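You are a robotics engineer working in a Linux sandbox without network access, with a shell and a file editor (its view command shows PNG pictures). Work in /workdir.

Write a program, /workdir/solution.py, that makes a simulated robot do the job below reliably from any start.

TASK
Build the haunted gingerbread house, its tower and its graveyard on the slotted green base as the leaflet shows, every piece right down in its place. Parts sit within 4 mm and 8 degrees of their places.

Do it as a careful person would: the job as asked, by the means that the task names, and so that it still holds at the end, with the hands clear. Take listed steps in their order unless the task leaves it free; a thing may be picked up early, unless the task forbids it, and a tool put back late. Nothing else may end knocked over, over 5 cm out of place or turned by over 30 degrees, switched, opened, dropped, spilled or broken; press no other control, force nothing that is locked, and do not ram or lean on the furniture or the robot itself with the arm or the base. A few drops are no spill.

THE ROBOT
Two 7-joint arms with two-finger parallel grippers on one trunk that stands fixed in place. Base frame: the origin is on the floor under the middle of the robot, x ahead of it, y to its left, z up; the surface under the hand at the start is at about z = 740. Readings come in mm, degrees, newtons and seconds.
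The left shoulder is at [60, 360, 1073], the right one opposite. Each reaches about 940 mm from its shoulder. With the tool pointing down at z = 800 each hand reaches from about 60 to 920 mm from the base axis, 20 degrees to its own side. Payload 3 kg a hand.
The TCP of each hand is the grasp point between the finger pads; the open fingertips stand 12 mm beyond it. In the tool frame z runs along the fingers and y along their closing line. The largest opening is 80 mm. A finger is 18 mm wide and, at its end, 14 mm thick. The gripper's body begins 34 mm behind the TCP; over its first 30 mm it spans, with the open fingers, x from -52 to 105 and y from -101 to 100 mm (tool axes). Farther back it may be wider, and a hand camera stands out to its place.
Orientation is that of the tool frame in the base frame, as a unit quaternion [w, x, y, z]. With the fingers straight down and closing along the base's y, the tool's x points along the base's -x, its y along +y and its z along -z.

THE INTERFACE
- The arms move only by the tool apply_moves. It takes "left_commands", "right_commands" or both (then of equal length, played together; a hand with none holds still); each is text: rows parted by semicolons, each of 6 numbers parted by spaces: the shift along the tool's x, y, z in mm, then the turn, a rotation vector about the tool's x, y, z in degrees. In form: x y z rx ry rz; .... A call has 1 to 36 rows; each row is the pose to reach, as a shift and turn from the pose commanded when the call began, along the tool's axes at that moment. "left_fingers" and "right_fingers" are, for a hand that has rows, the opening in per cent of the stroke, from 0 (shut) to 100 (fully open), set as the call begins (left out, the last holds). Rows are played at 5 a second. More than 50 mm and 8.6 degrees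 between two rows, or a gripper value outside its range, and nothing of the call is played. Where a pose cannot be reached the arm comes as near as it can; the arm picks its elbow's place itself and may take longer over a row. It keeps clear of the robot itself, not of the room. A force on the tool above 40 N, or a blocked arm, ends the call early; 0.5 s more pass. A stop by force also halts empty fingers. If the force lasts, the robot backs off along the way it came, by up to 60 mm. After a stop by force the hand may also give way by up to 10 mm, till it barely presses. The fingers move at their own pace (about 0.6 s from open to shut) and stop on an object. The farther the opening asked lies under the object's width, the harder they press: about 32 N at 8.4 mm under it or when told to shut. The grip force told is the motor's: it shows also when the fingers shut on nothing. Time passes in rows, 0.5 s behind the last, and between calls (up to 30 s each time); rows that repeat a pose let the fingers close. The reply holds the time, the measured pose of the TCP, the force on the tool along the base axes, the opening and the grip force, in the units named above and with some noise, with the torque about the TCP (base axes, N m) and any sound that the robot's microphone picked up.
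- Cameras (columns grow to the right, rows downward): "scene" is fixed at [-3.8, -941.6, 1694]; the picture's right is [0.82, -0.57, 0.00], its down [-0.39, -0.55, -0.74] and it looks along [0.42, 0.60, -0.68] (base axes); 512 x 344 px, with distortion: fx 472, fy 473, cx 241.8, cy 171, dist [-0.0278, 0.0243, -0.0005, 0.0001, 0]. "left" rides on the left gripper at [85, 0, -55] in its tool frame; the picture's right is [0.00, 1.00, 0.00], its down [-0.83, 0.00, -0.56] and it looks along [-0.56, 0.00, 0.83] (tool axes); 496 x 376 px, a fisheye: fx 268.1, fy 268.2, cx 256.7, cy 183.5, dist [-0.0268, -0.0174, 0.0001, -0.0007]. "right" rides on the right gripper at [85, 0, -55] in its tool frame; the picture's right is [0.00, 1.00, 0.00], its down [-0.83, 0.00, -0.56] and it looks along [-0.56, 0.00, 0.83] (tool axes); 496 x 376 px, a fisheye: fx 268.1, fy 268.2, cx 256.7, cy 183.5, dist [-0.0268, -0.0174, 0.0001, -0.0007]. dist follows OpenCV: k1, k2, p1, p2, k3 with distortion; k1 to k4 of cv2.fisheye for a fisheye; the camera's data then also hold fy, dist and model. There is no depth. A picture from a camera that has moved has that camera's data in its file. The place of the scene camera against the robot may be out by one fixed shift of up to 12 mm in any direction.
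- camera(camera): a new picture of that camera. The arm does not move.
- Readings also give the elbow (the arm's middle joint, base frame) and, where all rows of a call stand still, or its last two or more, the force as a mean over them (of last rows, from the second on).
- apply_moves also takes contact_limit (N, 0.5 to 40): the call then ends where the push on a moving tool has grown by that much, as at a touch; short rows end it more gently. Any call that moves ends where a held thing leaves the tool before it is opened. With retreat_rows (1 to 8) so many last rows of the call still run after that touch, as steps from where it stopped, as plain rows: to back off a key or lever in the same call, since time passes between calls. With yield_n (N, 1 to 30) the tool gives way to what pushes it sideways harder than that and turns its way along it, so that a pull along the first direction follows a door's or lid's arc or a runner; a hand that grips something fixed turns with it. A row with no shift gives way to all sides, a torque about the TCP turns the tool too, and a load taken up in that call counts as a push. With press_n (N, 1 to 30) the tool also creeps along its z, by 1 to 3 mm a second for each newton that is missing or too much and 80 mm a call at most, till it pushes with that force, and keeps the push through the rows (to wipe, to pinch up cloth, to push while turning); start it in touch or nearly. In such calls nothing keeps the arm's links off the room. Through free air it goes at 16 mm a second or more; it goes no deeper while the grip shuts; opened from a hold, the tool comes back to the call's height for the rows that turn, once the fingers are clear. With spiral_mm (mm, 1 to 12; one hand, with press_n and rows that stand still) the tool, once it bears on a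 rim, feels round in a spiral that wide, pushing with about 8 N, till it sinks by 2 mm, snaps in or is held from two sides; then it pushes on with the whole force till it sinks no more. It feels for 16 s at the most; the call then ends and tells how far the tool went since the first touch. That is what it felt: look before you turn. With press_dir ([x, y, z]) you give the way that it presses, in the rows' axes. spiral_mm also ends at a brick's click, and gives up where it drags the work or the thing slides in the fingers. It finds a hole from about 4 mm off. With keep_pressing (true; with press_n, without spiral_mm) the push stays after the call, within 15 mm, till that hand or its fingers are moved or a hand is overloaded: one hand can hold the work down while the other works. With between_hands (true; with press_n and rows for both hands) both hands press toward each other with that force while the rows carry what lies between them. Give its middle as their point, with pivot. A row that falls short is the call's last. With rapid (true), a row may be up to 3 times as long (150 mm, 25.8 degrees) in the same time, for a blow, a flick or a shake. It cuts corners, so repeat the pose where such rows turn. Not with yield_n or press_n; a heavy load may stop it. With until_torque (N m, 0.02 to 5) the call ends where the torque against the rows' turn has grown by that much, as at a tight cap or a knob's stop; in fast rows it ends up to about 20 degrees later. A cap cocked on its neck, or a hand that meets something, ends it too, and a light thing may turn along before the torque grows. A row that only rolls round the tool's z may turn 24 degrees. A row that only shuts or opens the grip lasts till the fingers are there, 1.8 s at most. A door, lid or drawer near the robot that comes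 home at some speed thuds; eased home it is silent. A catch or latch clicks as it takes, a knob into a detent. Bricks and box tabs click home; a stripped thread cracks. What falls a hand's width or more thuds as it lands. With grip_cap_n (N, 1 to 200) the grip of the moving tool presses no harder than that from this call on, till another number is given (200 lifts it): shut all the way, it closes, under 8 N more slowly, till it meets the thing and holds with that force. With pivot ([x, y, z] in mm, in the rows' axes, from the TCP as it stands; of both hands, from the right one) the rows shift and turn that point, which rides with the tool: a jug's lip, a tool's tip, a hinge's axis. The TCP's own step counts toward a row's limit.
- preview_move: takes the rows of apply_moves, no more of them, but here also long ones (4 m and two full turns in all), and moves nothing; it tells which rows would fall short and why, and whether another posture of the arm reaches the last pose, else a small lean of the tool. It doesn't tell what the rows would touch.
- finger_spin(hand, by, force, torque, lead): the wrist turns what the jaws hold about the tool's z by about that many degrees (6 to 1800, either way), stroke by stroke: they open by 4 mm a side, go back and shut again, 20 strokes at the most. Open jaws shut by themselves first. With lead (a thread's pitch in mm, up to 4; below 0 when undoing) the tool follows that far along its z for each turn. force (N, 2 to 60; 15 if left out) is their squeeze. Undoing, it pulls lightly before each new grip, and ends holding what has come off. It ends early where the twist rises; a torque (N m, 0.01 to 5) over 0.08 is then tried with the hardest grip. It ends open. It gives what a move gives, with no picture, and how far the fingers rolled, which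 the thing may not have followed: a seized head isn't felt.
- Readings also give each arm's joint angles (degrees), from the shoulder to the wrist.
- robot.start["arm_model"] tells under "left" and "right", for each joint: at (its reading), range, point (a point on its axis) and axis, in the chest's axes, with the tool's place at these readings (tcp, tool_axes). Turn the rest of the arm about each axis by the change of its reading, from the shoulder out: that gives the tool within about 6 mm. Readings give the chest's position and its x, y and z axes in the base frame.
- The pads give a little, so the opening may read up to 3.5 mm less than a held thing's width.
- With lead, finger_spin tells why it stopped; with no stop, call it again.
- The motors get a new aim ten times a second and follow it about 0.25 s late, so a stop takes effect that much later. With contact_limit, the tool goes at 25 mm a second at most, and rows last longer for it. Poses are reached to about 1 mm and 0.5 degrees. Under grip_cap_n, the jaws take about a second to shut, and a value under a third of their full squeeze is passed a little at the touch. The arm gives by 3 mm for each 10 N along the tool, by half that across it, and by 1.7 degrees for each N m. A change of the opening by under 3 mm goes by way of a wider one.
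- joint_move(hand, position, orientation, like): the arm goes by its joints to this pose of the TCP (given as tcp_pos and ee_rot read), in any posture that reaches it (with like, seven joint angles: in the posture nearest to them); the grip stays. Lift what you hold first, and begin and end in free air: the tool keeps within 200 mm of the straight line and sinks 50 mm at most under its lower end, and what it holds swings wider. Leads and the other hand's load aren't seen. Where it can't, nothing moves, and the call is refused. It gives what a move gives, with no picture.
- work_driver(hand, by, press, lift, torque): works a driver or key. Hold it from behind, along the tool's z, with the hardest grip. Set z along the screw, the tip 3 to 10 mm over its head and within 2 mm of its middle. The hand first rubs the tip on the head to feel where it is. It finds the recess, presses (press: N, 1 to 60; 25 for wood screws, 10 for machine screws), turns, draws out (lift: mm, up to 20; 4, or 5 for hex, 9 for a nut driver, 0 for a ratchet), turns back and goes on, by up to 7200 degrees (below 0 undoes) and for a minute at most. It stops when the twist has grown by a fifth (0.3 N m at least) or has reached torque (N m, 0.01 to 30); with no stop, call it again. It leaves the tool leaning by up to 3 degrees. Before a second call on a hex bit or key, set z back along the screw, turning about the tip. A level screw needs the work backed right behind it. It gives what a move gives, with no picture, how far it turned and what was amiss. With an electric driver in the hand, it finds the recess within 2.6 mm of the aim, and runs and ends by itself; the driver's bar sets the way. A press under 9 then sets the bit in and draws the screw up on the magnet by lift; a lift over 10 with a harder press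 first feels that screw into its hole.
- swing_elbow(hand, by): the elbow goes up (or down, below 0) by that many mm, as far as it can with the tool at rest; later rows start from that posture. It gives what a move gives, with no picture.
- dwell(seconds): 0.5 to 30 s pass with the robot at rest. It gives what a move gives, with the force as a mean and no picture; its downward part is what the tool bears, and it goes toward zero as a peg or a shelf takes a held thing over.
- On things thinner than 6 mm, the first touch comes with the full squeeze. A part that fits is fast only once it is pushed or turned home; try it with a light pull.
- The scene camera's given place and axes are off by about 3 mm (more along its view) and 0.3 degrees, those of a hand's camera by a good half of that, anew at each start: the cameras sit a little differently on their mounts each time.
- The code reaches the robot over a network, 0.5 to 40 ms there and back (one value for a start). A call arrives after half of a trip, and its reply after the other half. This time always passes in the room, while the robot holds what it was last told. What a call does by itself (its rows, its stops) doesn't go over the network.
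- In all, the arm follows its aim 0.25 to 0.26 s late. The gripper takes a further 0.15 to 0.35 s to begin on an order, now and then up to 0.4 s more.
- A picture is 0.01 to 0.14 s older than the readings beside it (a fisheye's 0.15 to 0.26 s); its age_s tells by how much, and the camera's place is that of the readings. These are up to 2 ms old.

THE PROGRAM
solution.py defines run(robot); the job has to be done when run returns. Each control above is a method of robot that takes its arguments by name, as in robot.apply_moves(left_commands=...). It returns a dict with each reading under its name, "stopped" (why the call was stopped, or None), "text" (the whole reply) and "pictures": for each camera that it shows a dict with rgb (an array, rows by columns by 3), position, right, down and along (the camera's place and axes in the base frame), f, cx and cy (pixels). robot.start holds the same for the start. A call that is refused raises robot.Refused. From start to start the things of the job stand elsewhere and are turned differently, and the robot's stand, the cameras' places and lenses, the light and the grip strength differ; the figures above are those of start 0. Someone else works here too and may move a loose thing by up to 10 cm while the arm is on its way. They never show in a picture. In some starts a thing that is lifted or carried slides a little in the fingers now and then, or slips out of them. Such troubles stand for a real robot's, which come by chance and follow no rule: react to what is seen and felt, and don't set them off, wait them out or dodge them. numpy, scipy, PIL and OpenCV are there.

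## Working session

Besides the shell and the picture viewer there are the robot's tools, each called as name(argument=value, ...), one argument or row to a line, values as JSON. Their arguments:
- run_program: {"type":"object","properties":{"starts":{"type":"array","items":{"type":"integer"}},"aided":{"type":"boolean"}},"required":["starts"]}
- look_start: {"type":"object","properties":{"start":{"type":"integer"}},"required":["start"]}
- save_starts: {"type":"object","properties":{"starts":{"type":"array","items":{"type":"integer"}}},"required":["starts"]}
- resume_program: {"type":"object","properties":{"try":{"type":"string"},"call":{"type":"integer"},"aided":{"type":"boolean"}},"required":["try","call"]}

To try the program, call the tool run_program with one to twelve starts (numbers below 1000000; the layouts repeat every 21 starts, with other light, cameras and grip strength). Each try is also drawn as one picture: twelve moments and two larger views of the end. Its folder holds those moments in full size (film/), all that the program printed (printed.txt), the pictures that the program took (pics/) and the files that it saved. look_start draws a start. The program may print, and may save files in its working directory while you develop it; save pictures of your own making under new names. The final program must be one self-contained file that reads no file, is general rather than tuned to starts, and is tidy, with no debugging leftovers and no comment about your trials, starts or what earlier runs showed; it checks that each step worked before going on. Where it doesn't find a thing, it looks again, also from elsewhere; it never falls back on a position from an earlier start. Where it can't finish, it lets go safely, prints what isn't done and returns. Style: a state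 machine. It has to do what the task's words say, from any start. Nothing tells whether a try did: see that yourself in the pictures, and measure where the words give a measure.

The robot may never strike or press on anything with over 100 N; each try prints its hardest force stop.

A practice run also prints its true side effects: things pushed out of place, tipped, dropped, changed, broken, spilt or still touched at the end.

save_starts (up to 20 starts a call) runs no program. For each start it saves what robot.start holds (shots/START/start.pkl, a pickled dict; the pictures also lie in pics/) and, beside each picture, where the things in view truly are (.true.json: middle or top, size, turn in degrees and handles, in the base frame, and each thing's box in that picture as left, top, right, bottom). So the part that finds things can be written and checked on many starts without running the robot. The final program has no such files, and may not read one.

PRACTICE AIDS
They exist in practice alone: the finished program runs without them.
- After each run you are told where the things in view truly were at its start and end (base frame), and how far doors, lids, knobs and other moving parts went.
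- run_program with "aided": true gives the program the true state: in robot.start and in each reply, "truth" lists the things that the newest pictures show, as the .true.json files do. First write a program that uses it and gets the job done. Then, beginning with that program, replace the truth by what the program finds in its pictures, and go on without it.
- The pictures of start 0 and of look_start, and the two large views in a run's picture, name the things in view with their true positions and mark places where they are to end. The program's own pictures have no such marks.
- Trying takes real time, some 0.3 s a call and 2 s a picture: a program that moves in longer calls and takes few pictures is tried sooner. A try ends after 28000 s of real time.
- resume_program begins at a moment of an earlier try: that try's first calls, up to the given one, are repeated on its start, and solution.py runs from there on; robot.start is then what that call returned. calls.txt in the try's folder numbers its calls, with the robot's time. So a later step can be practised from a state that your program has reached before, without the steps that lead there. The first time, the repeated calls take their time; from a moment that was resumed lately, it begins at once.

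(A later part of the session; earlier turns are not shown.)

```bash
cd /workdir/dev; cat src/60_view.py
```

```text
# ----------------------------------------------------------------------------------------------
# Pictures
# ----------------------------------------------------------------------------------------------

# Each colour in a balanced picture, as (red less green, blue less green, log of brightness):
# its middle, the way in which shade spreads it, and its width across that way.
PALETTE = {
    PALE: ((0.17, -0.16, 0.10), (-0.02, 0.00, 0.20), 0.030),
    BLUE: ((-0.10, 0.05, 0.02), (-0.01, 0.01, 0.10), 0.019),
    WOOD: ((0.43, -0.35, 0.01), (-0.03, 0.00, 0.10), 0.030),
    GREEN: ((-0.09, -0.37, -0.24), (0.01, 0.02, 0.10), 0.035),
    BISCUIT: ((0.76, -0.46, -0.56), (-0.18, 0.08, 0.30), 0.090),
    PURPLE: ((0.51, 0.40, -0.34), (-0.01, -0.08, 0.13), 0.081),
    ORANGE: ((0.95, -0.62, -0.25), (-0.05, 0.05, 0.25), 0.090),
    BRICK: ((0.77, -0.19, -0.96), (-0.20, 0.02, 0.28), 0.146),
    STONE: ((0.33, -0.26, -0.19), (-0.06, 0.03, 0.24), 0.073),
    LIQUORICE: ((0.49, -0.22, -1.15), (-0.17, 0.04, 0.44), 0.103),
    YELLOW: ((0.42, -0.95, -0.30), (0.00, 0.05, 0.30), 0.080),
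    BLACK: ((0.08, -0.08, -1.60), (0.00, 0.00, 0.40), 0.100),
}
# How far a pixel that looks like one colour (column) still speaks for another (row).
KINSHIP = np.eye(len(PALETTE) + 1, len(PALETTE), dtype=np.float32)
KINSHIP[PALE, STONE] = KINSHIP[STONE, PALE] = KINSHIP[BISCUIT, YELLOW] = 1.0
KINSHIP[BISCUIT, [ORANGE, BRICK]] = KINSHIP[[ORANGE, BRICK], BISCUIT] = KINSHIP[LIQUORICE, [BRICK, BLACK]] = 0.6
# The logs of red and of blue over green for the table, the mat, the racks and the base.
BACKDROP = np.array([(0.16, -0.18), (-0.10, 0.05), (0.37, -0.45), (-0.08, -0.40)])


@lru_cache(maxsize=32)
def gripper_shape(gap):
    """The fingers at this gap and the hand's body, for telling what they hide."""
    low, high = gripper_boxes(gap)
    return Shape([block(*zip(a, b), PALE, 100) for a, b in zip(low - 1, high + 1)][:2 * len(FINGER) + 4])


def colour_features(rgb):
    level = rgb.mean(-1) + 8
    return np.stack([(rgb[..., 0] - rgb[..., 1]) / level, (rgb[..., 2] - rgb[..., 1]) / level, np.log(level)], -1)


def sample(image, pixels):
    """The image's values at these places (any array of column and row)."""
    flat = pixels.reshape(-1, 2).astype(np.float32)
    flat = np.pad(flat, ((0, -len(flat) % 256 + 256), (0, 0))).reshape(-1, 256, 2)
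    values = cv2.remap(image, flat, None, cv2.INTER_LINEAR, borderMode=cv2.BORDER_REPLICATE)
    return values.reshape(-1, *image.shape[2:])[:pixels.size // 2].reshape(pixels.shape[:-1] + image.shape[2:])


class Camera:
    """What has been learnt of a hand's camera: its true pose in the one given, and its colour cast."""

    def __init__(self):
        self.mount, self.tints = np.eye(4), np.zeros((200, 200), np.float32)

    def learn_tints(self, rgb):
        logs = np.log(rgb[:250:3, ::3][rgb[:250:3, ::3, 1] > 50] + 4)
        self.tints += np.histogram2d(logs[:, 0] - logs[:, 1], logs[:, 2] - logs[:, 1], 200, [(-1.005, 0.995)] * 2)[0]

    def gains(self):
        """The gains of red, green and blue that bring the backdrop to its usual colours."""
        density = cv2.GaussianBlur(self.tints, (0, 0), 2.5) ** 0.25
        match = sum(density[x - 25:x + 26, y - 25:y + 26] for x, y in np.rint(100 + 100 * BACKDROP).astype(int))
        red, blue = (np.array(np.unravel_index(match.argmax(), match.shape)) - 25) / 100
        return np.exp([-red, 0, -blue]).astype(np.float32)


class View:
    """A hand camera's picture, with the grippers (shape and pose) as they stood. Its drift is the twist
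    by which the arm's true place differs from the one that was read."""

    def __init__(self, picture, camera, grippers):
        self.camera, self.grippers, self.drift = camera, grippers, np.eye(4)
        axes = Rotation.from_matrix(np.array([picture["right"], picture["down"], picture["along"]]).T)
        self.given = pose_of(picture["position"], axes.as_matrix())
        self.focal, self.centre = np.array([picture["f"], picture["fy"]]), np.array([picture["cx"], picture["cy"]])
        self.bend = np.r_[np.array(picture["dist"])[::-1], 1.0]
        self.rgb = cv2.GaussianBlur(np.asarray(picture["rgb"], np.float32), (0, 0), 0.6)
        camera.learn_tints(self.rgb)

    @property
    def pose(self):
        return self.given @ self.drift @ self.camera.mount

    @property
    def eye(self):
        return self.pose[:3, 3]

    def features(self):
        features = colour_features(self.rgb * self.camera.gains())
        near = [np.linalg.norm(features[..., :2] - PALETTE[colour][0][:2], axis=-1) < 0.08 for colour in (BLUE, GREEN)]
        levels = np.concatenate([features[..., 2][mask] - PALETTE[colour][0][2] for mask, colour in zip(near, (BLUE, GREEN))])
        features[..., 2] -= np.median(levels) if len(levels) > 2000 else np.percentile(features[..., 2], 75)
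        return features

    @cached_property
    def percentages(self):
        """For each colour, a picture of how likely each pixel is to show it. Black means a small dark spot,
        icing a thin bright line, and yellow a hue that is yellower than biscuit."""
        features, odds = self.features(), np.zeros((len(PALETTE), *self.rgb.shape[:2]), np.float32)
        for colour, (middle, streak, width) in PALETTE.items():
            whiten = np.linalg.inv(np.linalg.cholesky(np.outer(streak, streak) + np.diag([width, width, 0.12]) ** 2))
            off = cv2.transform(features, np.column_stack([whiten, -whiten @ middle]))
            odds[colour] = np.linalg.det(whiten) / (1 + np.einsum("ijk,ijk->ij", off, off) / 7) ** 5
        chances = np.tensordot(KINSHIP, odds, 1) / (odds.sum(0) + 0.3)
        dip = cv2.morphologyEx(np.log(self.rgb[..., 0] + 8), cv2.MORPH_BLACKHAT, np.ones((11, 11)))
        ridge = cv2.dilate(cv2.morphologyEx(np.log(self.rgb[..., 2] + 8), cv2.MORPH_TOPHAT, np.ones((9, 9))), np.ones((3, 3)))
        redness, blueness = features[..., 0], features[..., 1]
        chances[BLACK], chances[ICING] = dip / (dip + 0.2), np.clip(ridge / 0.5 - 0.2, 0, 1)
        chances[YELLOW] = np.clip((-blueness / np.maximum(redness - blueness, 0.9) - 0.4) / 0.2, 0, 1)
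        return np.rint(100 * chances).astype(np.uint8)

    def chances(self, colour):
        return self.percentages[colour] * np.float32(0.01)

    @cached_property
    def relief(self):
        """How much each pixel's brightness stands out from that of the pale ones around it, from 0 to 1."""
        level = np.clip(100 * self.features()[..., 2] + 170, 0, 255)
        size = round(55 * self.focal[0] / np.clip(self.eye[2] - TABLE_Z, 110, 400)) | 1
        neutral = 255 * (np.indices(level.shape).sum(0) % 2)
        excess = level - cv2.medianBlur(np.where(self.chances(PALE) > 0.6, level, neutral).astype(np.uint8), size) - 0.5
        return cv2.morphologyEx(np.clip(np.maximum(excess, -0.5 * excess) / 7 - 0.4, 0, 1), cv2.MORPH_CLOSE, np.ones((5, 5)))

    def chance(self, colours, pixels):
        """How likely each place in the picture (the first axis goes with the colours) shows its colour."""
        found = np.zeros(pixels.shape[:-1], np.float32)
        for colour in np.unique(colours):
            found[colours == colour] = 0.01 * sample(self.percentages[colour], pixels[colours == colour])
        return found

    def pixels(self, points):
        pose = self.pose
        x, y, z = pose[:3, :3].T @ (points - pose[:3, 3]).reshape(-1, 3).T
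        off_axis = np.sqrt(x * x + y * y) + 1e-9
        angle = np.minimum(np.arctan2(off_axis, z), 1.4)
        bent = angle * np.polyval(self.bend, angle * angle) / off_axis
        pixels = [x * bent * self.focal[0] + self.centre[0], y * bent * self.focal[1] + self.centre[1]]
        return np.stack(pixels, 1).reshape(*points.shape[:-1], 2)

    def scale(self, points):
        """Pixels to a millimetre at these points."""
        return self.focal[0] / np.linalg.norm(points - self.eye, axis=-1)

    def rays(self, pixels):
        flat = (pixels - self.centre) / self.focal
        angle = bent = np.maximum(np.linalg.norm(flat, axis=-1, keepdims=True), 1e-9)
        for _ in range(5):
            angle = np.minimum(bent / np.polyval(self.bend, angle ** 2), 1.4)
        return np.concatenate([flat / bent * np.sin(angle), np.cos(angle)], -1) @ self.pose[:3, :3].T

    def bare(self, screens):
        """A picture that is one where the view shows none of these screens (shape and pose)."""
        height, width = self.rgb.shape[:2]
        pixels = np.stack(np.meshgrid(np.arange(1.5, width, 4), np.arange(1.5, height, 4)), -1)
        free = in_sight(self.eye, self.eye + 3000 * self.rays(pixels.reshape(-1, 2)), screens).reshape(pixels.shape[:2])
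        return cv2.erode(cv2.resize(free.astype(np.float32), (width, height)), np.ones((3, 3)))

    @cached_property
    def field(self):
        """A picture that is one where the view is good and shows no gripper."""
        inside = np.zeros(self.rgb.shape[:2], np.float32)
        cv2.circle(inside, np.rint(self.centre).astype(int), round(0.92 * self.focal[0]), 1, -1)
        return np.pad((inside * self.bare(self.grippers))[2:-2, 2:-2], 2)

    def sees(self, points, things):
        """Which points lie in the picture, with no gripper and none of these things before them."""
        pixels = self.pixels(points)
        seen = ((pixels > 3) & (pixels < np.array(self.rgb.shape[1::-1]) - 4)).all(1)
        seen &= np.linalg.norm((pixels - self.centre) / self.focal, axis=1) < 0.92
        seen[seen] = in_sight(self.eye, points[seen], self.grippers + screens_of(things))
        return seen


def screens_of(things):
    return [(thing.shape, thing.pose) for thing in things]


def in_sight(eye, points, screens):
    """Which points the eye sees past these screens (shape and pose)."""
    seen = np.ones(len(points), bool)
    if len(points):
        rays, reach = unit(points - eye), np.linalg.norm(points - eye, axis=1)
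        for shape, pose in screens:
            way = carry(pose, shape.middle) - eye
            if ((rays @ way) ** 2).max() > way @ way - shape.radius ** 2:
                seen &= shape.entry(pose, eye, rays) > reach - 1.5
    return seen


# ----------------------------------------------------------------------------------------------
# Fitting the models to the pictures
# ----------------------------------------------------------------------------------------------

MOUNT_SPREAD, DRIFT_SPREAD = (2, 2, 2.5, 0.2, 0.2, 0.2), (1.2, 1.2, 1.2, 0.15, 0.15, 0.15)


def twisted(twist):
    return shift(*twist[:3]) @ turn(*twist[3:])


def twist_of(pose):
    return np.r_[pose[:3, 3], rotation_vector(pose[:3, :3])]


@dataclass
class Guess:
    """A pose for a thing. It may differ from the first one by a twist (mm and degrees, in the frame
    given) of about this spread."""
    thing: Thing
    first: np.ndarray
    frame: np.ndarray
    spread: tuple
    twist: np.ndarray = field(default_factory=lambda: np.zeros(6))

    @property
    def pose(self):
        return self.frame @ twisted(self.twist) @ inverse(self.frame) @ self.first


def level_guess(thing, pose, across=20.0, up=0.01, tilt=0.001, heading=30.0):
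    return Guess(thing, pose, shift(*carry(pose, thing.shape.middle)), (across, across, up, tilt, tilt, heading))


@dataclass
class Matches:
    """Edge points of a model, each with the picture's edge nearby: how far outward that lies (pixels),
    how clear it is (0 to 1), how a move of the point shows across the edge, the point's length, and
    the chance that its colour goes on beyond it."""
    at: np.ndarray
    offset: np.ndarray
    clarity: np.ndarray
    slope: np.ndarray
    length: np.ndarray
    beyond: np.ndarray


def visible_outline(view, shape, pose, others):
    """The outline's points that the view sees, their pixels, and the outward ways in the picture."""
    edges = shape.outline(pose, view.eye)
    margin = edges["inward"] * (1.5 / view.scale(edges["at"]))[:, None]
    edges = edges[view.sees(np.concatenate([edges["at"] + margin, edges["at"] - margin]), others).reshape(2, -1).all(0)]
    pixels, ahead, inside = view.pixels(edges["at"] + np.array([0 * edges["along"], edges["along"], edges["inward"]]))
    outward = unit((ahead - pixels)[:, ::-1] * (1, -1))
    return edges, pixels, -outward * np.sign(dot(outward, inside - pixels))[:, None]


def match_edges(view, shape, pose, others, reach):
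    """Searches across the model's outline, up to reach (mm), for the picture's edges."""
    edges, pixels, outward = visible_outline(view, shape, pose, others)
    scale, rows = view.scale(edges["at"]), np.arange(len(edges))
    reach = np.clip(reach * scale, 1.6, 16)
    steps = np.arange(-4 - 2 * np.ceil(reach.max(initial=0)), 5 + 2 * np.ceil(reach.max(initial=0))) / 2
    line = pixels[:, None] + steps[:, None] * outward[:, None]
    rgb = sum(sample(view.rgb, line + side * (outward[:, ::-1] * (1, -1))[:, None]) for side in (-1, 0, 1)) / 3
    piped, blue = (edges["colour"] == ICING)[:, None], rgb[..., 2]
    ridge = 1.5 * np.maximum(0, blue[:, 3:-3] - np.maximum(blue[:, :-6], blue[:, 6:]))
    strength = np.where(piped, ridge, np.linalg.norm(rgb[:, 4:-2] - rgb[:, 2:-4], axis=2))
    before, peak, after = strength[:, :-2], strength[:, 1:-1], strength[:, 2:]
    contrast, chance = peak / (rgb[:, 4:-4].mean(2) + 30), view.chance(edges["colour"], line)
    icing = view.chance(np.full(len(edges), ICING), line[:, 8:]) * (edges["colour"] == BISCUIT)[:, None]
    inside, outside = np.maximum(chance[:, :-8], chance[:, 2:-6]), np.maximum(chance[:, 8:], icing) * ~piped
    clarity = contrast / (contrast + 0.06) * (0.3 + 0.7 * inside) * (1 - 0.6 * outside) * ((peak >= before) & (peak > after))
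    away = np.abs(steps[4:-4]) / reach[:, None]
    best = (clarity * np.where(away <= 1, 1 - 0.4 * away ** 2, 0)).argmax(1)
    before, peak, after = before[rows, best], peak[rows, best], after[rows, best]
    offset = steps[4:-4][best] + 0.25 * (after - before) / np.maximum(2 * peak - before - after, 1e-6)
    slope = np.stack([dot(view.pixels(edges["at"] + 0.1 * axis) - pixels, outward) / 0.1 for axis in np.eye(3)], 1)
    clarity = clarity[rows, best] * (away[rows, best] <= 1)
    beyond = chance[:, -1] * ~np.isin(edges["colour"], (PALE, STONE, ICING))
    return Matches(edges["at"], np.where(clarity > 0, offset, 0), clarity, slope, edges["length"] * scale, beyond)


def twist_rates(frame, matches):
    """How the matched points move across their edges, for each part of a twist in this frame."""
    slope, arm = matches.slope @ frame[:3, :3], (matches.at - frame[:3, 3]) @ frame[:3, :3]
    return np.hstack([slope, np.radians(np.cross(arm, slope))])


def fit(views, guesses, things, reaches, drifting=False, cameras=()):
    """Moves the guesses until the models' outlines lie on the pictures' edges, and with them the views'
    drifts, if asked, and the mounts of the cameras named. The things may hide the outlines."""
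    drifters = list(views) if drifting else []
    unknowns = [*guesses, *drifters, *cameras]
    spreads = [guess.spread for guess in guesses] + [DRIFT_SPREAD] * len(drifters) + [MOUNT_SPREAD] * len(cameras)
    prior = np.concatenate(spreads) ** -2.0
    for reach in reaches:
        rates, offsets, weights, limits = [], [], [], []
        for view, guess in product(views, guesses):
            found = match_edges(view, guess.thing.shape, guess.pose, [t for t in things if t is not guess.thing], reach)
            own, seeing = twist_rates(guess.frame @ shift(*guess.twist[:3]), found), -twist_rates(view.pose, found)
            rates.append(np.hstack([own * (unknown is guess) + seeing * (unknown is view or unknown is view.camera)
                                    for unknown in unknowns]))
            scale = view.scale(found.at)
            offsets.append(found.offset)
            weights.append(found.clarity ** 2 * found.length / 6 / (0.3 ** 2 + (0.25 * scale) ** 2))
            limits.append(np.maximum(0.5, 0.3 * reach * scale))
        rates, offsets, weights, limits = map(np.concatenate, (rates, offsets, weights, limits))
        twists = np.concatenate([guess.twist for guess in guesses] + [twist_of(view.drift) for view in drifters]
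                                + [twist_of(camera.mount) for camera in cameras])
        step = np.zeros(len(prior))
        for slack in (3, 1.7, 1, 1):
            trust = weights / (1 + ((offsets - rates @ step) / (slack * limits)) ** 2) ** 2
            stiffness = rates.T @ (rates * trust[:, None]) + np.diag(prior)
            step = np.linalg.solve(stiffness, rates.T @ (trust * offsets) - prior * twists)
        twists = iter((twists + step).reshape(-1, 6))
        for guess in guesses:
            guess.twist = next(twists)
        for view in drifters:
            view.drift = twisted(next(twists))
        for camera in cameras:
            camera.mount = twisted(next(twists))


def facing_spots(view, shape, pose):
    """The spots on the shape's faces that are turned to the view: places, colours, areas in pixels."""
    at, normals = carry(pose, shape.spots["at"]), shape.spots["normal"] @ pose[:3, :3].T
    facing = dot(unit(view.eye - at), normals)
    keep = facing > 0.15
    return at[keep], shape.spots["colour"][keep], (shape.spots["area"] * facing * view.scale(at) ** 2)[keep]


@dataclass
class Verdict:
    """How well pictures bear out a pose: the shares of the outline that lie on clear edges and of the
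    faces that have their colour, the share of the surroundings that have it too, and the length
    of outline seen (pixels)."""
    edges: float
    inside: float
    around: float
    seen: float


def judge(views, shape, pose, others):
    sums = np.zeros(4)
    for view in views:
        found = match_edges(view, shape, pose, others, 1.5)
        at, colours, areas = facing_spots(view, shape, pose)
        areas = areas * view.sees(at, others)
        close = 1 / (1 + (found.offset / np.maximum(0.8, 0.7 * view.scale(found.at))) ** 4)
        sums += (found.length @ (np.minimum(1, found.clarity / 0.45) * close),
                 found.length.sum() * (areas @ view.chance(colours, view.pixels(at))) / max(areas.sum(), 1e-6),
                 found.length @ found.beyond, found.length.sum())
    return Verdict(*(sums[:3] / max(sums[3], 1e-6)), sums[3])


def mark_shares(views, kind, poses, others):
    """For each of these poses of the same form, how well their colours show at the marks that the
    views would see, and how much of the marks they would see at all."""
    at, normals = carry(poses, kind.marks["at"]), kind.marks["normal"] @ np.swapaxes(poses[..., :3, :3], -1, -2)
    shown, seen = np.zeros((2, len(poses)))
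    for view in views:
        weights = np.clip(3 * dot(unit(view.eye - at), normals) - 0.5, 0, 1) * view.scale(at)
        weights *= view.sees(at.reshape(-1, 3), others).reshape(weights.shape)
        shown += dot(weights, view.chance(kind.marks["colour"], view.pixels(at).swapaxes(0, 1)).T - 0.25)
        seen += weights.sum(1)
    return shown, seen
```

```bash
cd /workdir/dev; cat src/70_search.py src/80_eyes.py
```

```text
# ----------------------------------------------------------------------------------------------
# Finding things in the pictures
# ----------------------------------------------------------------------------------------------

MAP_STEP = 4.0
MAP = np.stack(np.meshgrid(np.arange(250, 1200, MAP_STEP), np.arange(-800, 700, MAP_STEP), [0], indexing="ij"), -1)[:, :, 0]
MARKED = 0.1
NEIGHBOURS = np.array(list(product((0, -1, 1), repeat=3)), float)


@cache
def telling_spots(shape, count):
    """Spots of equal area, spread over the shape's telling faces."""
    spots = shape.spots
    if shape.radius > 100:
        spots = spots[(spots["colour"] != PALE) & (spots["normal"] @ (0, -0.3, 1) > 0.5)]
    total = np.cumsum(spots["area"])
    spots = spots[np.searchsorted(total, (np.arange(count) + 0.5) / count * total[-1])]
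    spots["area"] = total[-1] / count
    return spots


def moved(poses, pivot, steps):
    """Each pose after each step (x, y, heading), the turn being about the pivot in its own frame."""
    pivots = carry(poses, pivot[None])[:, None, 0]
    turns = Rotation.from_rotvec(np.outer(steps[:, 2], UP), degrees=True).as_matrix()
    result = np.tile(np.eye(4), (len(poses), len(steps), 1, 1))
    result[..., :3, :3] = turns @ poses[:, None, :3, :3]
    result[..., :3, 3] = pivots + steps * (1, 1, 0) - result[..., :3, :3] @ pivot
    return result


def read_marks(views, kind, pose, others):
    """The turn about the part's own axis that best lays its marks where the views show them, how much
    of them then shows, and what share that is of those in sight."""
    if kind.marks is None:
        return np.eye(4), 0.0, 0.0
    angles = np.arange(-180 / kind.faces, 180 / kind.faces, 1.5) if kind.faces < kind.sides else np.zeros(1)
    shown, seen = mark_shares(views, kind, pose @ np.array([turn(z=angle) for angle in angles]), others)
    best = np.argmax(shown - 1e-4 * np.abs(angles))
    share = shown[best] / (seen[best] + 0.5)
    return turn(z=angles[best]), shown[best] * (share > MARKED), share


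def seatings(kind, pose):
    """The poses that a part may have in the socket for this pose: upright or, if it is a panel, leaning."""
    upright = shift(*pose[:3, 3]) @ turn(z=yaw_of(pose))
    return [upright @ turn(x=lean) for lean in ((0, -7, 7) if kind.sides == 2 and kind.peg else (0,))]


@dataclass
class Sighting:
    """A pose with what the views say of it: their verdict, how well the part's colours fill it, and what
    read_marks tells."""
    pose: np.ndarray
    seated: bool
    verdict: Verdict
    fill: float
    spin: np.ndarray = None
    faced: float = 0.0
    marked: float = 0.0

    @property
    def worth(self):
        worth = self.verdict.edges + 0.4 * (self.fill - self.verdict.around) + 0.5 * self.marked
        worth += 0.08 * (self.seated and self.pose[2, 2] > 0.998)
        return worth * self.verdict.seen / (self.verdict.seen + 50)


class Search:
    """The search for one thing: first for patches of its colours that nothing known explains, then
    for the poses that cover most of such a patch, which are then fitted and judged by their edges."""

    def __init__(self, views, world, thing):
        self.views, self.world, self.thing, self.shape = views, world, thing, thing.shape
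        self.others = world.seen(thing)
        self.spots = telling_spots(self.shape, 200 if self.shape.radius > 100 else 70)
        self.pivot = self.spots["at"].mean(0)
        self.size = np.sqrt(np.mean(dot(self.spots["at"] - self.pivot, self.spots["at"] - self.pivot)))
        explained = [other for other in self.others if other is not world.bench and not (other is world.base and thing.kind)]
        screens = screens_of(explained) + ([(PATH, world.base.pose)] if thing.kind and not thing.seated else [])
        self.fields = [view.field * view.bare(screens) for view in views]
        self.clues = [{colour: (self.chance(view, colour) - 0.35) * field for colour in np.unique(self.spots["colour"])}
                      for view, field in zip(views, self.fields)]

    def chance(self, view, colour):
        if colour not in (PALE, STONE):
            return view.chances(colour)
        return view.chances(colour) * np.maximum(view.relief, 1 - view.bare(screens_of([self.world.bench])))

    def resting(self, poses):
        """The poses at the height at which the thing would rest."""
        if self.thing.kind:
            return self.world.laid_down(self.shape, poses)
        poses[..., 2, 3] = self.thing.level
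        return poses

    def seeds(self, count):
        """The middles of the likeliest patches on a map of the table."""
        points = MAP.copy()
        if self.thing.kind:
            points[..., 2] = self.world.floor(points) + 0.9 * self.size
        else:
            points[..., 2] = self.thing.level + self.pivot[2]
        colours = [colour for colour in self.clues[0] if (self.spots["colour"] == colour).mean() > 0.15]
        sums = np.zeros((1 + len(colours), *MAP.shape[:2]), np.float32)
        for view, field, clues in zip(self.views, self.fields, self.clues):
            pixels, pictures = view.pixels(points), [field] + [np.abs(clues[colour] + 0.35 * field) for colour in colours]
            sums += view.scale(points) * np.array([sample(picture, pixels) for picture in pictures])
        shares = [cv2.GaussianBlur((total / (sums[0] + 0.5)) ** 1.5, (0, 0), 0.4 * self.size / MAP_STEP) for total in sums[1:]]
        share = np.prod(shares, axis=0) ** (1 / len(shares))
        if self.thing.kind:
            ways = np.rint(circle(1.5 * self.shape.radius / MAP_STEP, 16)[:8]).astype(int)
            share -= 0.8 * np.max([np.minimum(np.roll(share, way, (0, 1)), np.roll(share, -way, (0, 1))) for way in ways], axis=0)
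        found = []
        while len(found) < count and share.max() > 0.05:
            cell = np.unravel_index(share.argmax(), share.shape)
            found.append(points[cell])
            share[np.linalg.norm(points - points[cell], axis=-1) < 1.5 * self.size] = 0
        return found

    def cover(self, poses, chosen):
        """For each pose, the clues that the thing would cover in the chosen views, and its area there."""
        at, normals = carry(poses, self.spots["at"]), self.spots["normal"] @ np.swapaxes(poses[..., :3, :3], -1, -2)
        total, area = np.zeros((2, *poses.shape[:-2]))
        for number in chosen:
            view, sight = self.views[number], self.views[number].eye - at
            pixels = view.pixels(at)
            sizes = np.maximum(0, np.einsum("...i,...i", sight, normals)) * np.einsum("...i,...i", sight, sight) ** -1.5
            for colour, clue in self.clues[number].items():
                which = self.spots["colour"] == colour
                total += dot(sample(clue, pixels[..., which, :]), sizes[..., which])
            area += dot(sample(self.fields[number], pixels), sizes)
        return total, area

    def best_views(self, place, count=5):
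        """The numbers of the views that show most of what is at this place."""
        points = place + self.size * np.vstack([np.zeros(3), np.eye(3), -np.eye(3)[:2]])
        worths = np.array([sample(field, view.pixels(points)).mean() * view.scale(place)
                           for view, field in zip(self.views, self.fields)])
        return [number for number in np.argsort(-worths)[:count] if worths[number] > 0.15]

    def stands(self):
        """The ways in which the thing may stand or lie, by its tilt. The bench and the leaflet face the robot."""
        kind = self.thing.kind
        if kind:
            spans = [(tilt, 0, 360 if tilt % 180 else 360 / kind.sides) for tilt in kind.rests]
        else:
            spans = [(0, 0, 360) if self.thing is self.world.base else (0, -130, -49)]
        return [np.array([turn(z=heading) @ turn(x=tilt) for heading in np.arange(*span, 20)]) for tilt, *span in spans]

    def rough_poses(self, seed, stands, chosen):
        """The poses near the seed that cover most, each unlike the others."""
        poses, step = shift(*seed) @ stands @ shift(*-self.pivot), 0.45 * self.size
        steps = np.array([(x, y, 0) for x, y in product(range(-2, 3), repeat=2)], float)
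        for keep, share in ((6, 1), (4, 0.5), (3, 0.25), (3, 0.12)):
            trials = self.resting(moved(poses, self.pivot, steps * (step, step, 20) * share))
            totals = self.cover(trials, chosen)[0]
            ranked, poses, steps = trials[np.arange(len(trials)), totals.argmax(1)][np.argsort(-totals.max(1))], [], NEIGHBOURS
            for pose in ranked:
                if len(poses) < keep and all(apart(pose, other)[1] > 35 for other in poses):
                    poses.append(pose)
            poses = np.array(poses)
        return poses

    def sighting(self, pose, seated, chosen):
        """The pose fitted to the chosen views, and what they say of it."""
        views, kind = [self.views[number] for number in chosen], self.thing.kind
        turning = 0.001 if kind and kind.sides == ROUND else 1
        if not kind:
            guess, reaches = level_guess(self.thing, pose), (16, 10, 6, 3, 2)
        elif seated:
            guess, reaches = Guess(self.thing, pose, pose, (0.8, 0.8, 0.3, 1, 0.5, 30 * turning / kind.shape.radius)), (3, 2, 1.5)
        elif kind.peg and angle_between(pose[:3, 2], UP) < 3:
            guess, reaches = level_guess(self.thing, pose, 8, 0.4, 0.3, 20 * turning), (5, 3.5, 2.5, 2)
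        else:
            guess, reaches = level_guess(self.thing, pose, 8, 2, 4, 20), (5, 3.5, 2.5, 2)
        fit(views, [guess], self.others, reaches)
        pose = guess.pose
        total, area = self.cover(pose, chosen)
        found = Sighting(pose, seated, judge(views, self.shape, pose, self.others), total / (0.65 * area + 1e-12))
        if kind:
            found.spin, found.faced, found.marked = read_marks(views, kind, pose, self.others)
        if kind and not seated:
            sunk = max(0, self.resting(pose)[2, 3] - pose[2, 3])
            found.pose, found.verdict.edges = shift(z=sunk) @ pose, found.verdict.edges - 0.05 * max(0, sunk - 2)
        return found

    def sightings(self, seed):
        chosen = self.best_views(seed, 5 if self.thing.kind else 8)
        if not chosen:
            return []
        trials = [(pose, False) for stands in self.stands() for pose in self.rough_poses(seed, stands, chosen)]
        if self.thing.kind:
            sockets = [pose for pose in map(self.world.goal, self.world.sockets(self.thing))
                       if np.linalg.norm((pose[:3, 3] - seed)[:2]) < 25]
            trials += [(pose, True) for socket in sockets for pose in seatings(self.thing.kind, socket)]
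        return [self.sighting(pose, seated, chosen) for pose, seated in trials]

    def near(self, poses, seated):
        """The best of the sightings that begin at these poses."""
        return max((self.sighting(pose, seated, range(len(self.views))) for pose in poses), key=lambda found: found.worth)

    def best(self, seeds):
        return max((found for seed in seeds for found in self.sightings(seed)), key=lambda found: found.worth, default=None)


# ----------------------------------------------------------------------------------------------
# Looking
# ----------------------------------------------------------------------------------------------

# The right hand's stops for a survey, in the bench's frame (x, y, z, heading); the left's are their mirror images.
SURVEY_STOPS = ((90, -130, 255, -10), (420, -110, 255, 15), (300, 20, 255, 0), (130, 0, 200, 80), (-40, 0, 180, -50))
# Poses of a camera that looks at the origin from one unit away.
OUTLOOKS = np.array([turn(z=heading) @ turn(x=-90 - rise) @ shift(z=-1) @ turn(z=roll)
                     for heading, rise, roll in product(range(0, 360, 20), (22, 38, 55, 75), (180, 135, 225, 90, 270))])
SEARCH_ORDER = ("roof", "spire", "wide drum", "slim drum", "chimney", "pumpkin", "window gable", "door gable",
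                "side wall", "tree", "fence", "gravestone", "ghost")
LIKELY, CLEAR = 0.45, 0.35


class Eyes:
    """Takes pictures with the hands' cameras and keeps the world in step with them."""

    def __init__(self, body):
        self.body, self.world = body, body.world
        self.cameras, self.calibrated = {hand: Camera() for hand in HANDS}, False

    def grippers(self, *hands):
        return [(gripper_shape(round(self.body.gap(hand))), self.body.tool(hand)) for hand in hands]

    def look(self, *hands):
        """New views, one from each of these hands, brought into line with the base and the bench."""
        body = self.body
        body.rest()
        pictures = [body.robot.camera(camera=hand)["pictures"][hand] for hand in hands]
        body.drifts.update({hand: np.eye(4) for hand in hands})
        body.place_loads()
        views = [View(picture, self.cameras[hand], self.grippers(*HANDS)) for hand, picture in zip(hands, pictures)]
        if self.calibrated:
            self.align(views, [self.world.base, self.world.bench], (4.5, 3, 2, 1.5))
        return views

    def align(self, views, grounds, reaches, across=0.6, heading=0.15):
        """Fits new views and these grounds to each other, and notes the drifts of the hands that took them."""
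        guesses = [level_guess(ground, ground.pose, across, heading=heading) for ground in grounds]
        fit(views, guesses, self.world.seen(), reaches, drifting=True)
        for guess in guesses:
            self.world.put_ground(guess.thing, guess.pose)
        for hand, view in product(HANDS, views):
            if view.camera is self.cameras[hand]:
                self.body.drifts[hand] = view.given @ view.drift @ inverse(view.given)
        for view in views:
            view.grippers = self.grippers(*HANDS)
        self.body.place_loads()

    def lens(self, hand):
        return self.body.tool(hand) @ LENS

    def outlook(self, hand, spots, distances, others, taken):
        """The cost and the posture of this hand's best view of these spots (places and normals) past the
        other things. It is to look along none of the lines of sight already taken."""
        body, arm, (at, normals) = self.body, self.body.arms[hand], spots
        lenses = np.tile(OUTLOOKS, (len(distances), 1, 1, 1))
        lenses[..., :3, 3] = at.mean(0) + lenses[..., :3, 3] * np.reshape(distances, (-1, 1, 1))
        lenses = lenses.reshape(-1, 4, 4)
        tools = lenses @ inverse(LENS)
        joints, costs = arm.solve(tools)
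        costs += (angle_between(tools[:, :3, 2], -UP) / 60) ** 2 + np.linalg.norm(lenses[:, :3, 3] - at.mean(0), axis=1) / 90
        costs += np.linalg.norm((joints - body.joints(hand)) * JOINT_WEIGHTS, axis=1) / 120
        costs += sum(5 * (lenses[:, :3, 2] @ sight).clip(-1 if body.loads[OTHER[hand]] else 0, 1) ** 2 for sight in taken)
        balls = body.balls(OTHER[hand]) if body.loads[OTHER[hand]] else body.arms[OTHER[hand]].trunk
        screens = screens_of(others) + (self.grippers(OTHER[hand]) if body.loads[OTHER[hand]] else [])
        live = np.nonzero(np.isfinite(costs))[0]
        live = live[body.room_along(hand, joints[live], body.terrain(), balls + (0, 0, 0, 12), (STROKE, 40)) > 14]
        eyes, which = np.unique(lenses[live, :3, 3].round(), axis=0, return_inverse=True)
        shown = np.array([dot(unit(eye - at), normals).clip(0, 0.6) @ in_sight(eye, at, screens) for eye in eyes])
        if not shown.any():
            return np.inf, None
        costs = costs[live] + 6 * (1 - shown[which.ravel()] / shown.max())
        return costs.min(), joints[live[costs.argmin()]]

    def move_to_see(self, hands, thing, taken=(), distances=(170, 240, 330), spots=None):
        """Brings the best placed of these hands to where its camera sees the thing, or these spots of it,
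        well. Returns that hand, or None."""
        spots = telling_spots(thing.shape, 40) if spots is None else spots
        spots = carry(thing.pose, spots["at"]), spots["normal"] @ thing.pose[:3, :3].T
        outlooks = {hand: self.outlook(hand, spots, distances, self.world.seen(thing), taken) for hand in hands}
        hand = min(hands, key=lambda hand: outlooks[hand][0])
        if outlooks[hand][1] is None:
            return None
        self.body.travel(hand, outlooks[hand][1], STROKE if self.body.gap(hand) < STROKE - 5 else None)
        return hand

    def look_closely(self, thing, views=(), **options):
        """A close view of the thing, if one can be had, from a side that these views do not show it from."""
        taken = [unit(thing.middle - view.eye) for view in views]
        hand = self.move_to_see(HANDS, thing, taken, **options)
        return self.look(hand) if hand else []

    def find_ground(self, thing, views, seeds=1):
        """Searches the views for the base, the bench or the leaflet. Returns whether it was found."""
        search = Search(views, self.world, thing)
        found = search.best(search.seeds(seeds))
        if found is None or found.worth < CLEAR:
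            return False
        if thing.pose is None or thing is self.world.leaflet:
            thing.pose = found.pose
        else:
            self.world.put_ground(thing, found.pose)
        return True

    def shows(self, ground, views):
        verdict = judge(views, ground.shape, ground.pose, self.world.seen(ground))
        return verdict.edges > 0.55 or verdict.seen < 150

    def follow_ground(self, ground, views):
        """Fits new views to the base or the bench alone, searching for it if it has moved. Returns whether they show it."""
        self.align(views, [ground], (2, 1.5))
        if not self.shows(ground, views):
            self.align(views, [ground], (12, 8, 5, 3, 1.5), 10, 4)
        if not self.shows(ground, views) and self.find_ground(ground, views):
            self.align(views, [ground], (4.5, 3, 2, 1.5), 3, 1)
        return self.shows(ground, views)

    def calibrate(self, views):
        """Fits the base, the bench, the cameras' mounts and the views' drifts together."""
        world = self.world
        guesses = [level_guess(ground, ground.pose) for ground in (world.base, world.bench)]
        fit(views, guesses, world.seen(), (6, 4, 3, 2, 1.5), True, list(self.cameras.values()))
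        for guess in guesses:
            world.put_ground(guess.thing, guess.pose)
        self.calibrated = True

    def first_sight(self):
        """Finds the base and the bench roughly, from where the hands are or else from above the table."""
        world, body = self.world, self.body
        views = self.look(*HANDS)
        for ahead, aside in ((0, 0), (150, 100), (150, -150)):
            if all(thing.pose is not None or self.find_ground(thing, views) for thing in (world.base, world.bench)):
                return
            for hand, arm in body.arms.items():
                above = shift(430 + ahead, (1 + aside / 360) * arm.shoulder[1] / 1.5, 1120) @ DOWN
                body.travel(hand, arm.solve(above[None])[0][0])
                views += self.look(hand)
        raise Setback("the base or its mat is not to be seen")

    def survey_views(self, aside):
        """Views of the whole bench, from stops that are moved aside by so much."""
        views = []
        for hand, side in zip(HANDS, (-1, 1)):
            stops = [shift(side * (x + aside), y - abs(aside), z) @ turn(z=90 + side * heading) for x, y, z, heading in SURVEY_STOPS]
            postures, strains = self.body.arms[hand].solve(self.world.bench.pose @ np.array(stops) @ DOWN)
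            for joints in postures[np.isfinite(strains)]:
                self.body.travel(hand, joints, STROKE if self.body.gap(hand) < STROKE - 5 else None)
                views += self.look(hand)
            self.body.park(hand)
        return views

    def take(self, part, found):
        """Notes a sighting. The heading that marks gave before stays, unless this sighting shows them as well."""
        part.pose, part.seated, part.doubt = found.pose, found.seated, 0 if found.seated else 1
        if found.faced >= min(part.faced, WELL_FACED):
            part.pose, part.faced = found.pose @ found.spin, found.faced

    def confirm(self, part, views):
        """Fits the part to the views near where it was. Returns whether they show it there."""
        found = Search(views, self.world, part).near(seatings(part.kind, part.pose) if part.seated else [part.pose], part.seated)
        if found.worth > LIKELY:
            self.take(part, found)
        return found.worth > LIKELY

    def search(self, part, views, seeds=None):
        """Searches the views for the part, all over or near the seeds. Returns whether it was found."""
        part.pose, part.seated, part.faced = None, False, 0.0
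        search = Search(views, self.world, part)
        found = search.best(search.seeds(5 if part.name == "ghost" else 3) if seeds is None else seeds)
        if found is not None and found.worth > LIKELY:
            self.take(part, found)
        return part.pose is not None

    def make_sure(self, part, views):
        """Takes close views of a part that a search has found, until they agree with the search."""
        close = []
        for _ in range(4):
            before = part.pose
            close += self.look_closely(part, close)
            if not self.search(part, views + close, None if part.name == "ghost" else [part.middle]):
                if not self.search(part, views + close):
                    return
            same = np.linalg.norm(carry(before, part.shape.middle) - part.middle) < 6
            if same and angle_between(before[:3, 2], part.pose[:3, 2]) < 12:
                break
        self.find_face(part, close)

    def find_face(self, part, views):
        """Looks at a part that has one face from where that face may be, until it is seen well."""
        views = list(views)
        for _ in range(4):
            if part.kind.faces > 1 or part.faced > WELL_FACED:
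                return
            close = self.look_closely(part, views[-1:] * (not part.faced), spots=part.kind.marks)
            views, part.faced = views + close, 0.0
            if not close or not self.confirm(part, views):
                return

    def survey(self, aside):
        """Looks the whole bench over and finds the parts that are not in their places yet."""
        world = self.world
        if world.bench.pose is None or world.base.pose is None:
            self.first_sight()
        views = self.survey_views(aside)
        if not (self.find_ground(world.base, views) and self.find_ground(world.bench, views)):
            raise Setback("the base or its mat is not to be seen")
        self.calibrate(views)
        self.find_ground(world.leaflet, views, 3)
        spare = sorted(world.spare_parts(), key=lambda part: SEARCH_ORDER.index(part.name))
        for part in spare:
            racks = [socket for socket in world.sockets(part) if socket.on == "bench" and socket.kind == part.name]
            if part.pose is None and part.kind.sides == 2 and racks:
                part.pose, part.seated = world.goal(racks[0]), True
        doubted = [part for part in spare if part.pose is None or not self.confirm(part, views)]
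        for part in doubted:
            part.pose = None
        for part in [part for part in doubted if self.search(part, views)]:
            self.make_sure(part, views)

    def find_again(self, part):
        """Looks for a part around where it was last known to be. Returns whether it was found."""
        views = []
        for _ in range(2):
            views += self.look_closely(part, views, distances=(300,))
        last = part.pose
        if views and self.search(part, views):
            self.make_sure(part, views)
        return part.pose is not None and part.pose is not last

    def measure_load(self, hand, views):
        """Fits the part in this hand to the views. Returns whether they show it there."""
        part, in_tool = self.body.loads[hand]
        tool, others, best = self.body.tool(hand), self.world.seen(part), (0, None)
        frame, cocking = tool @ shift(z=PAD_Z), 0.25 if self.body.gap(hand) < 10 else 1.2
        for x, z, swing in product((0, -5, 5), (0, 5), (0, -12, 12)):
            first = frame @ shift(x, 0, z) @ turn(y=swing) @ inverse(frame) @ tool @ in_tool
            loose = 1 if x or z or swing else 0.4
            guess = Guess(part, first, frame, (3 * loose, 0.6, 3 * loose, cocking, 8 * loose, cocking))
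            fit(views, [guess], others, (4, 3, 2, 1.5))
            edges = judge(views, part.shape, guess.pose, others).edges - 0.1 * (loose - 0.4)
            best = max(best, (edges, guess.pose), key=lambda found: found[0])
            if best[0] > 0.75:
                break
        if best[0] < CLEAR:
            return False
        part.pose = best[1]
        spin, faced, _ = read_marks(views, part.kind, part.pose, others)
        if part.kind.faces > 1 and faced > min(part.faced, WELL_FACED):
            part.pose, part.faced = part.pose @ spin, faced
        self.body.loads[hand] = part, inverse(tool) @ part.pose
        return True

    def measure_seat(self, part, goal, views):
        """Fits a part that should be seated at the goal, from further sides if these views do not show it
        sitting right. Returns whether it does sit right, or None if it is not to be seen there."""
        views = list(views)
        for more in (True, True, False):
            search = Search(views, self.world, part)
            found = search.near(seatings(part.kind, goal), True)
            raised = search.near([shift(z=rise) @ goal for rise in (5, PEG)], True)
            found = raised if raised.worth > found.worth + 0.1 else found
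            right = np.linalg.norm(carry(found.pose, part.shape.middle) - carry(goal, part.shape.middle)) < 3
            right &= angle_between(found.pose[:3, 2], UP) < 4
            close = [] if (right and found.worth > 0.6) or not more else self.look_closely(part, views[-2:])
            if not close:
                break
            views += close
        if found.worth < LIKELY:
            return None
        self.take(part, found)
        return right
```

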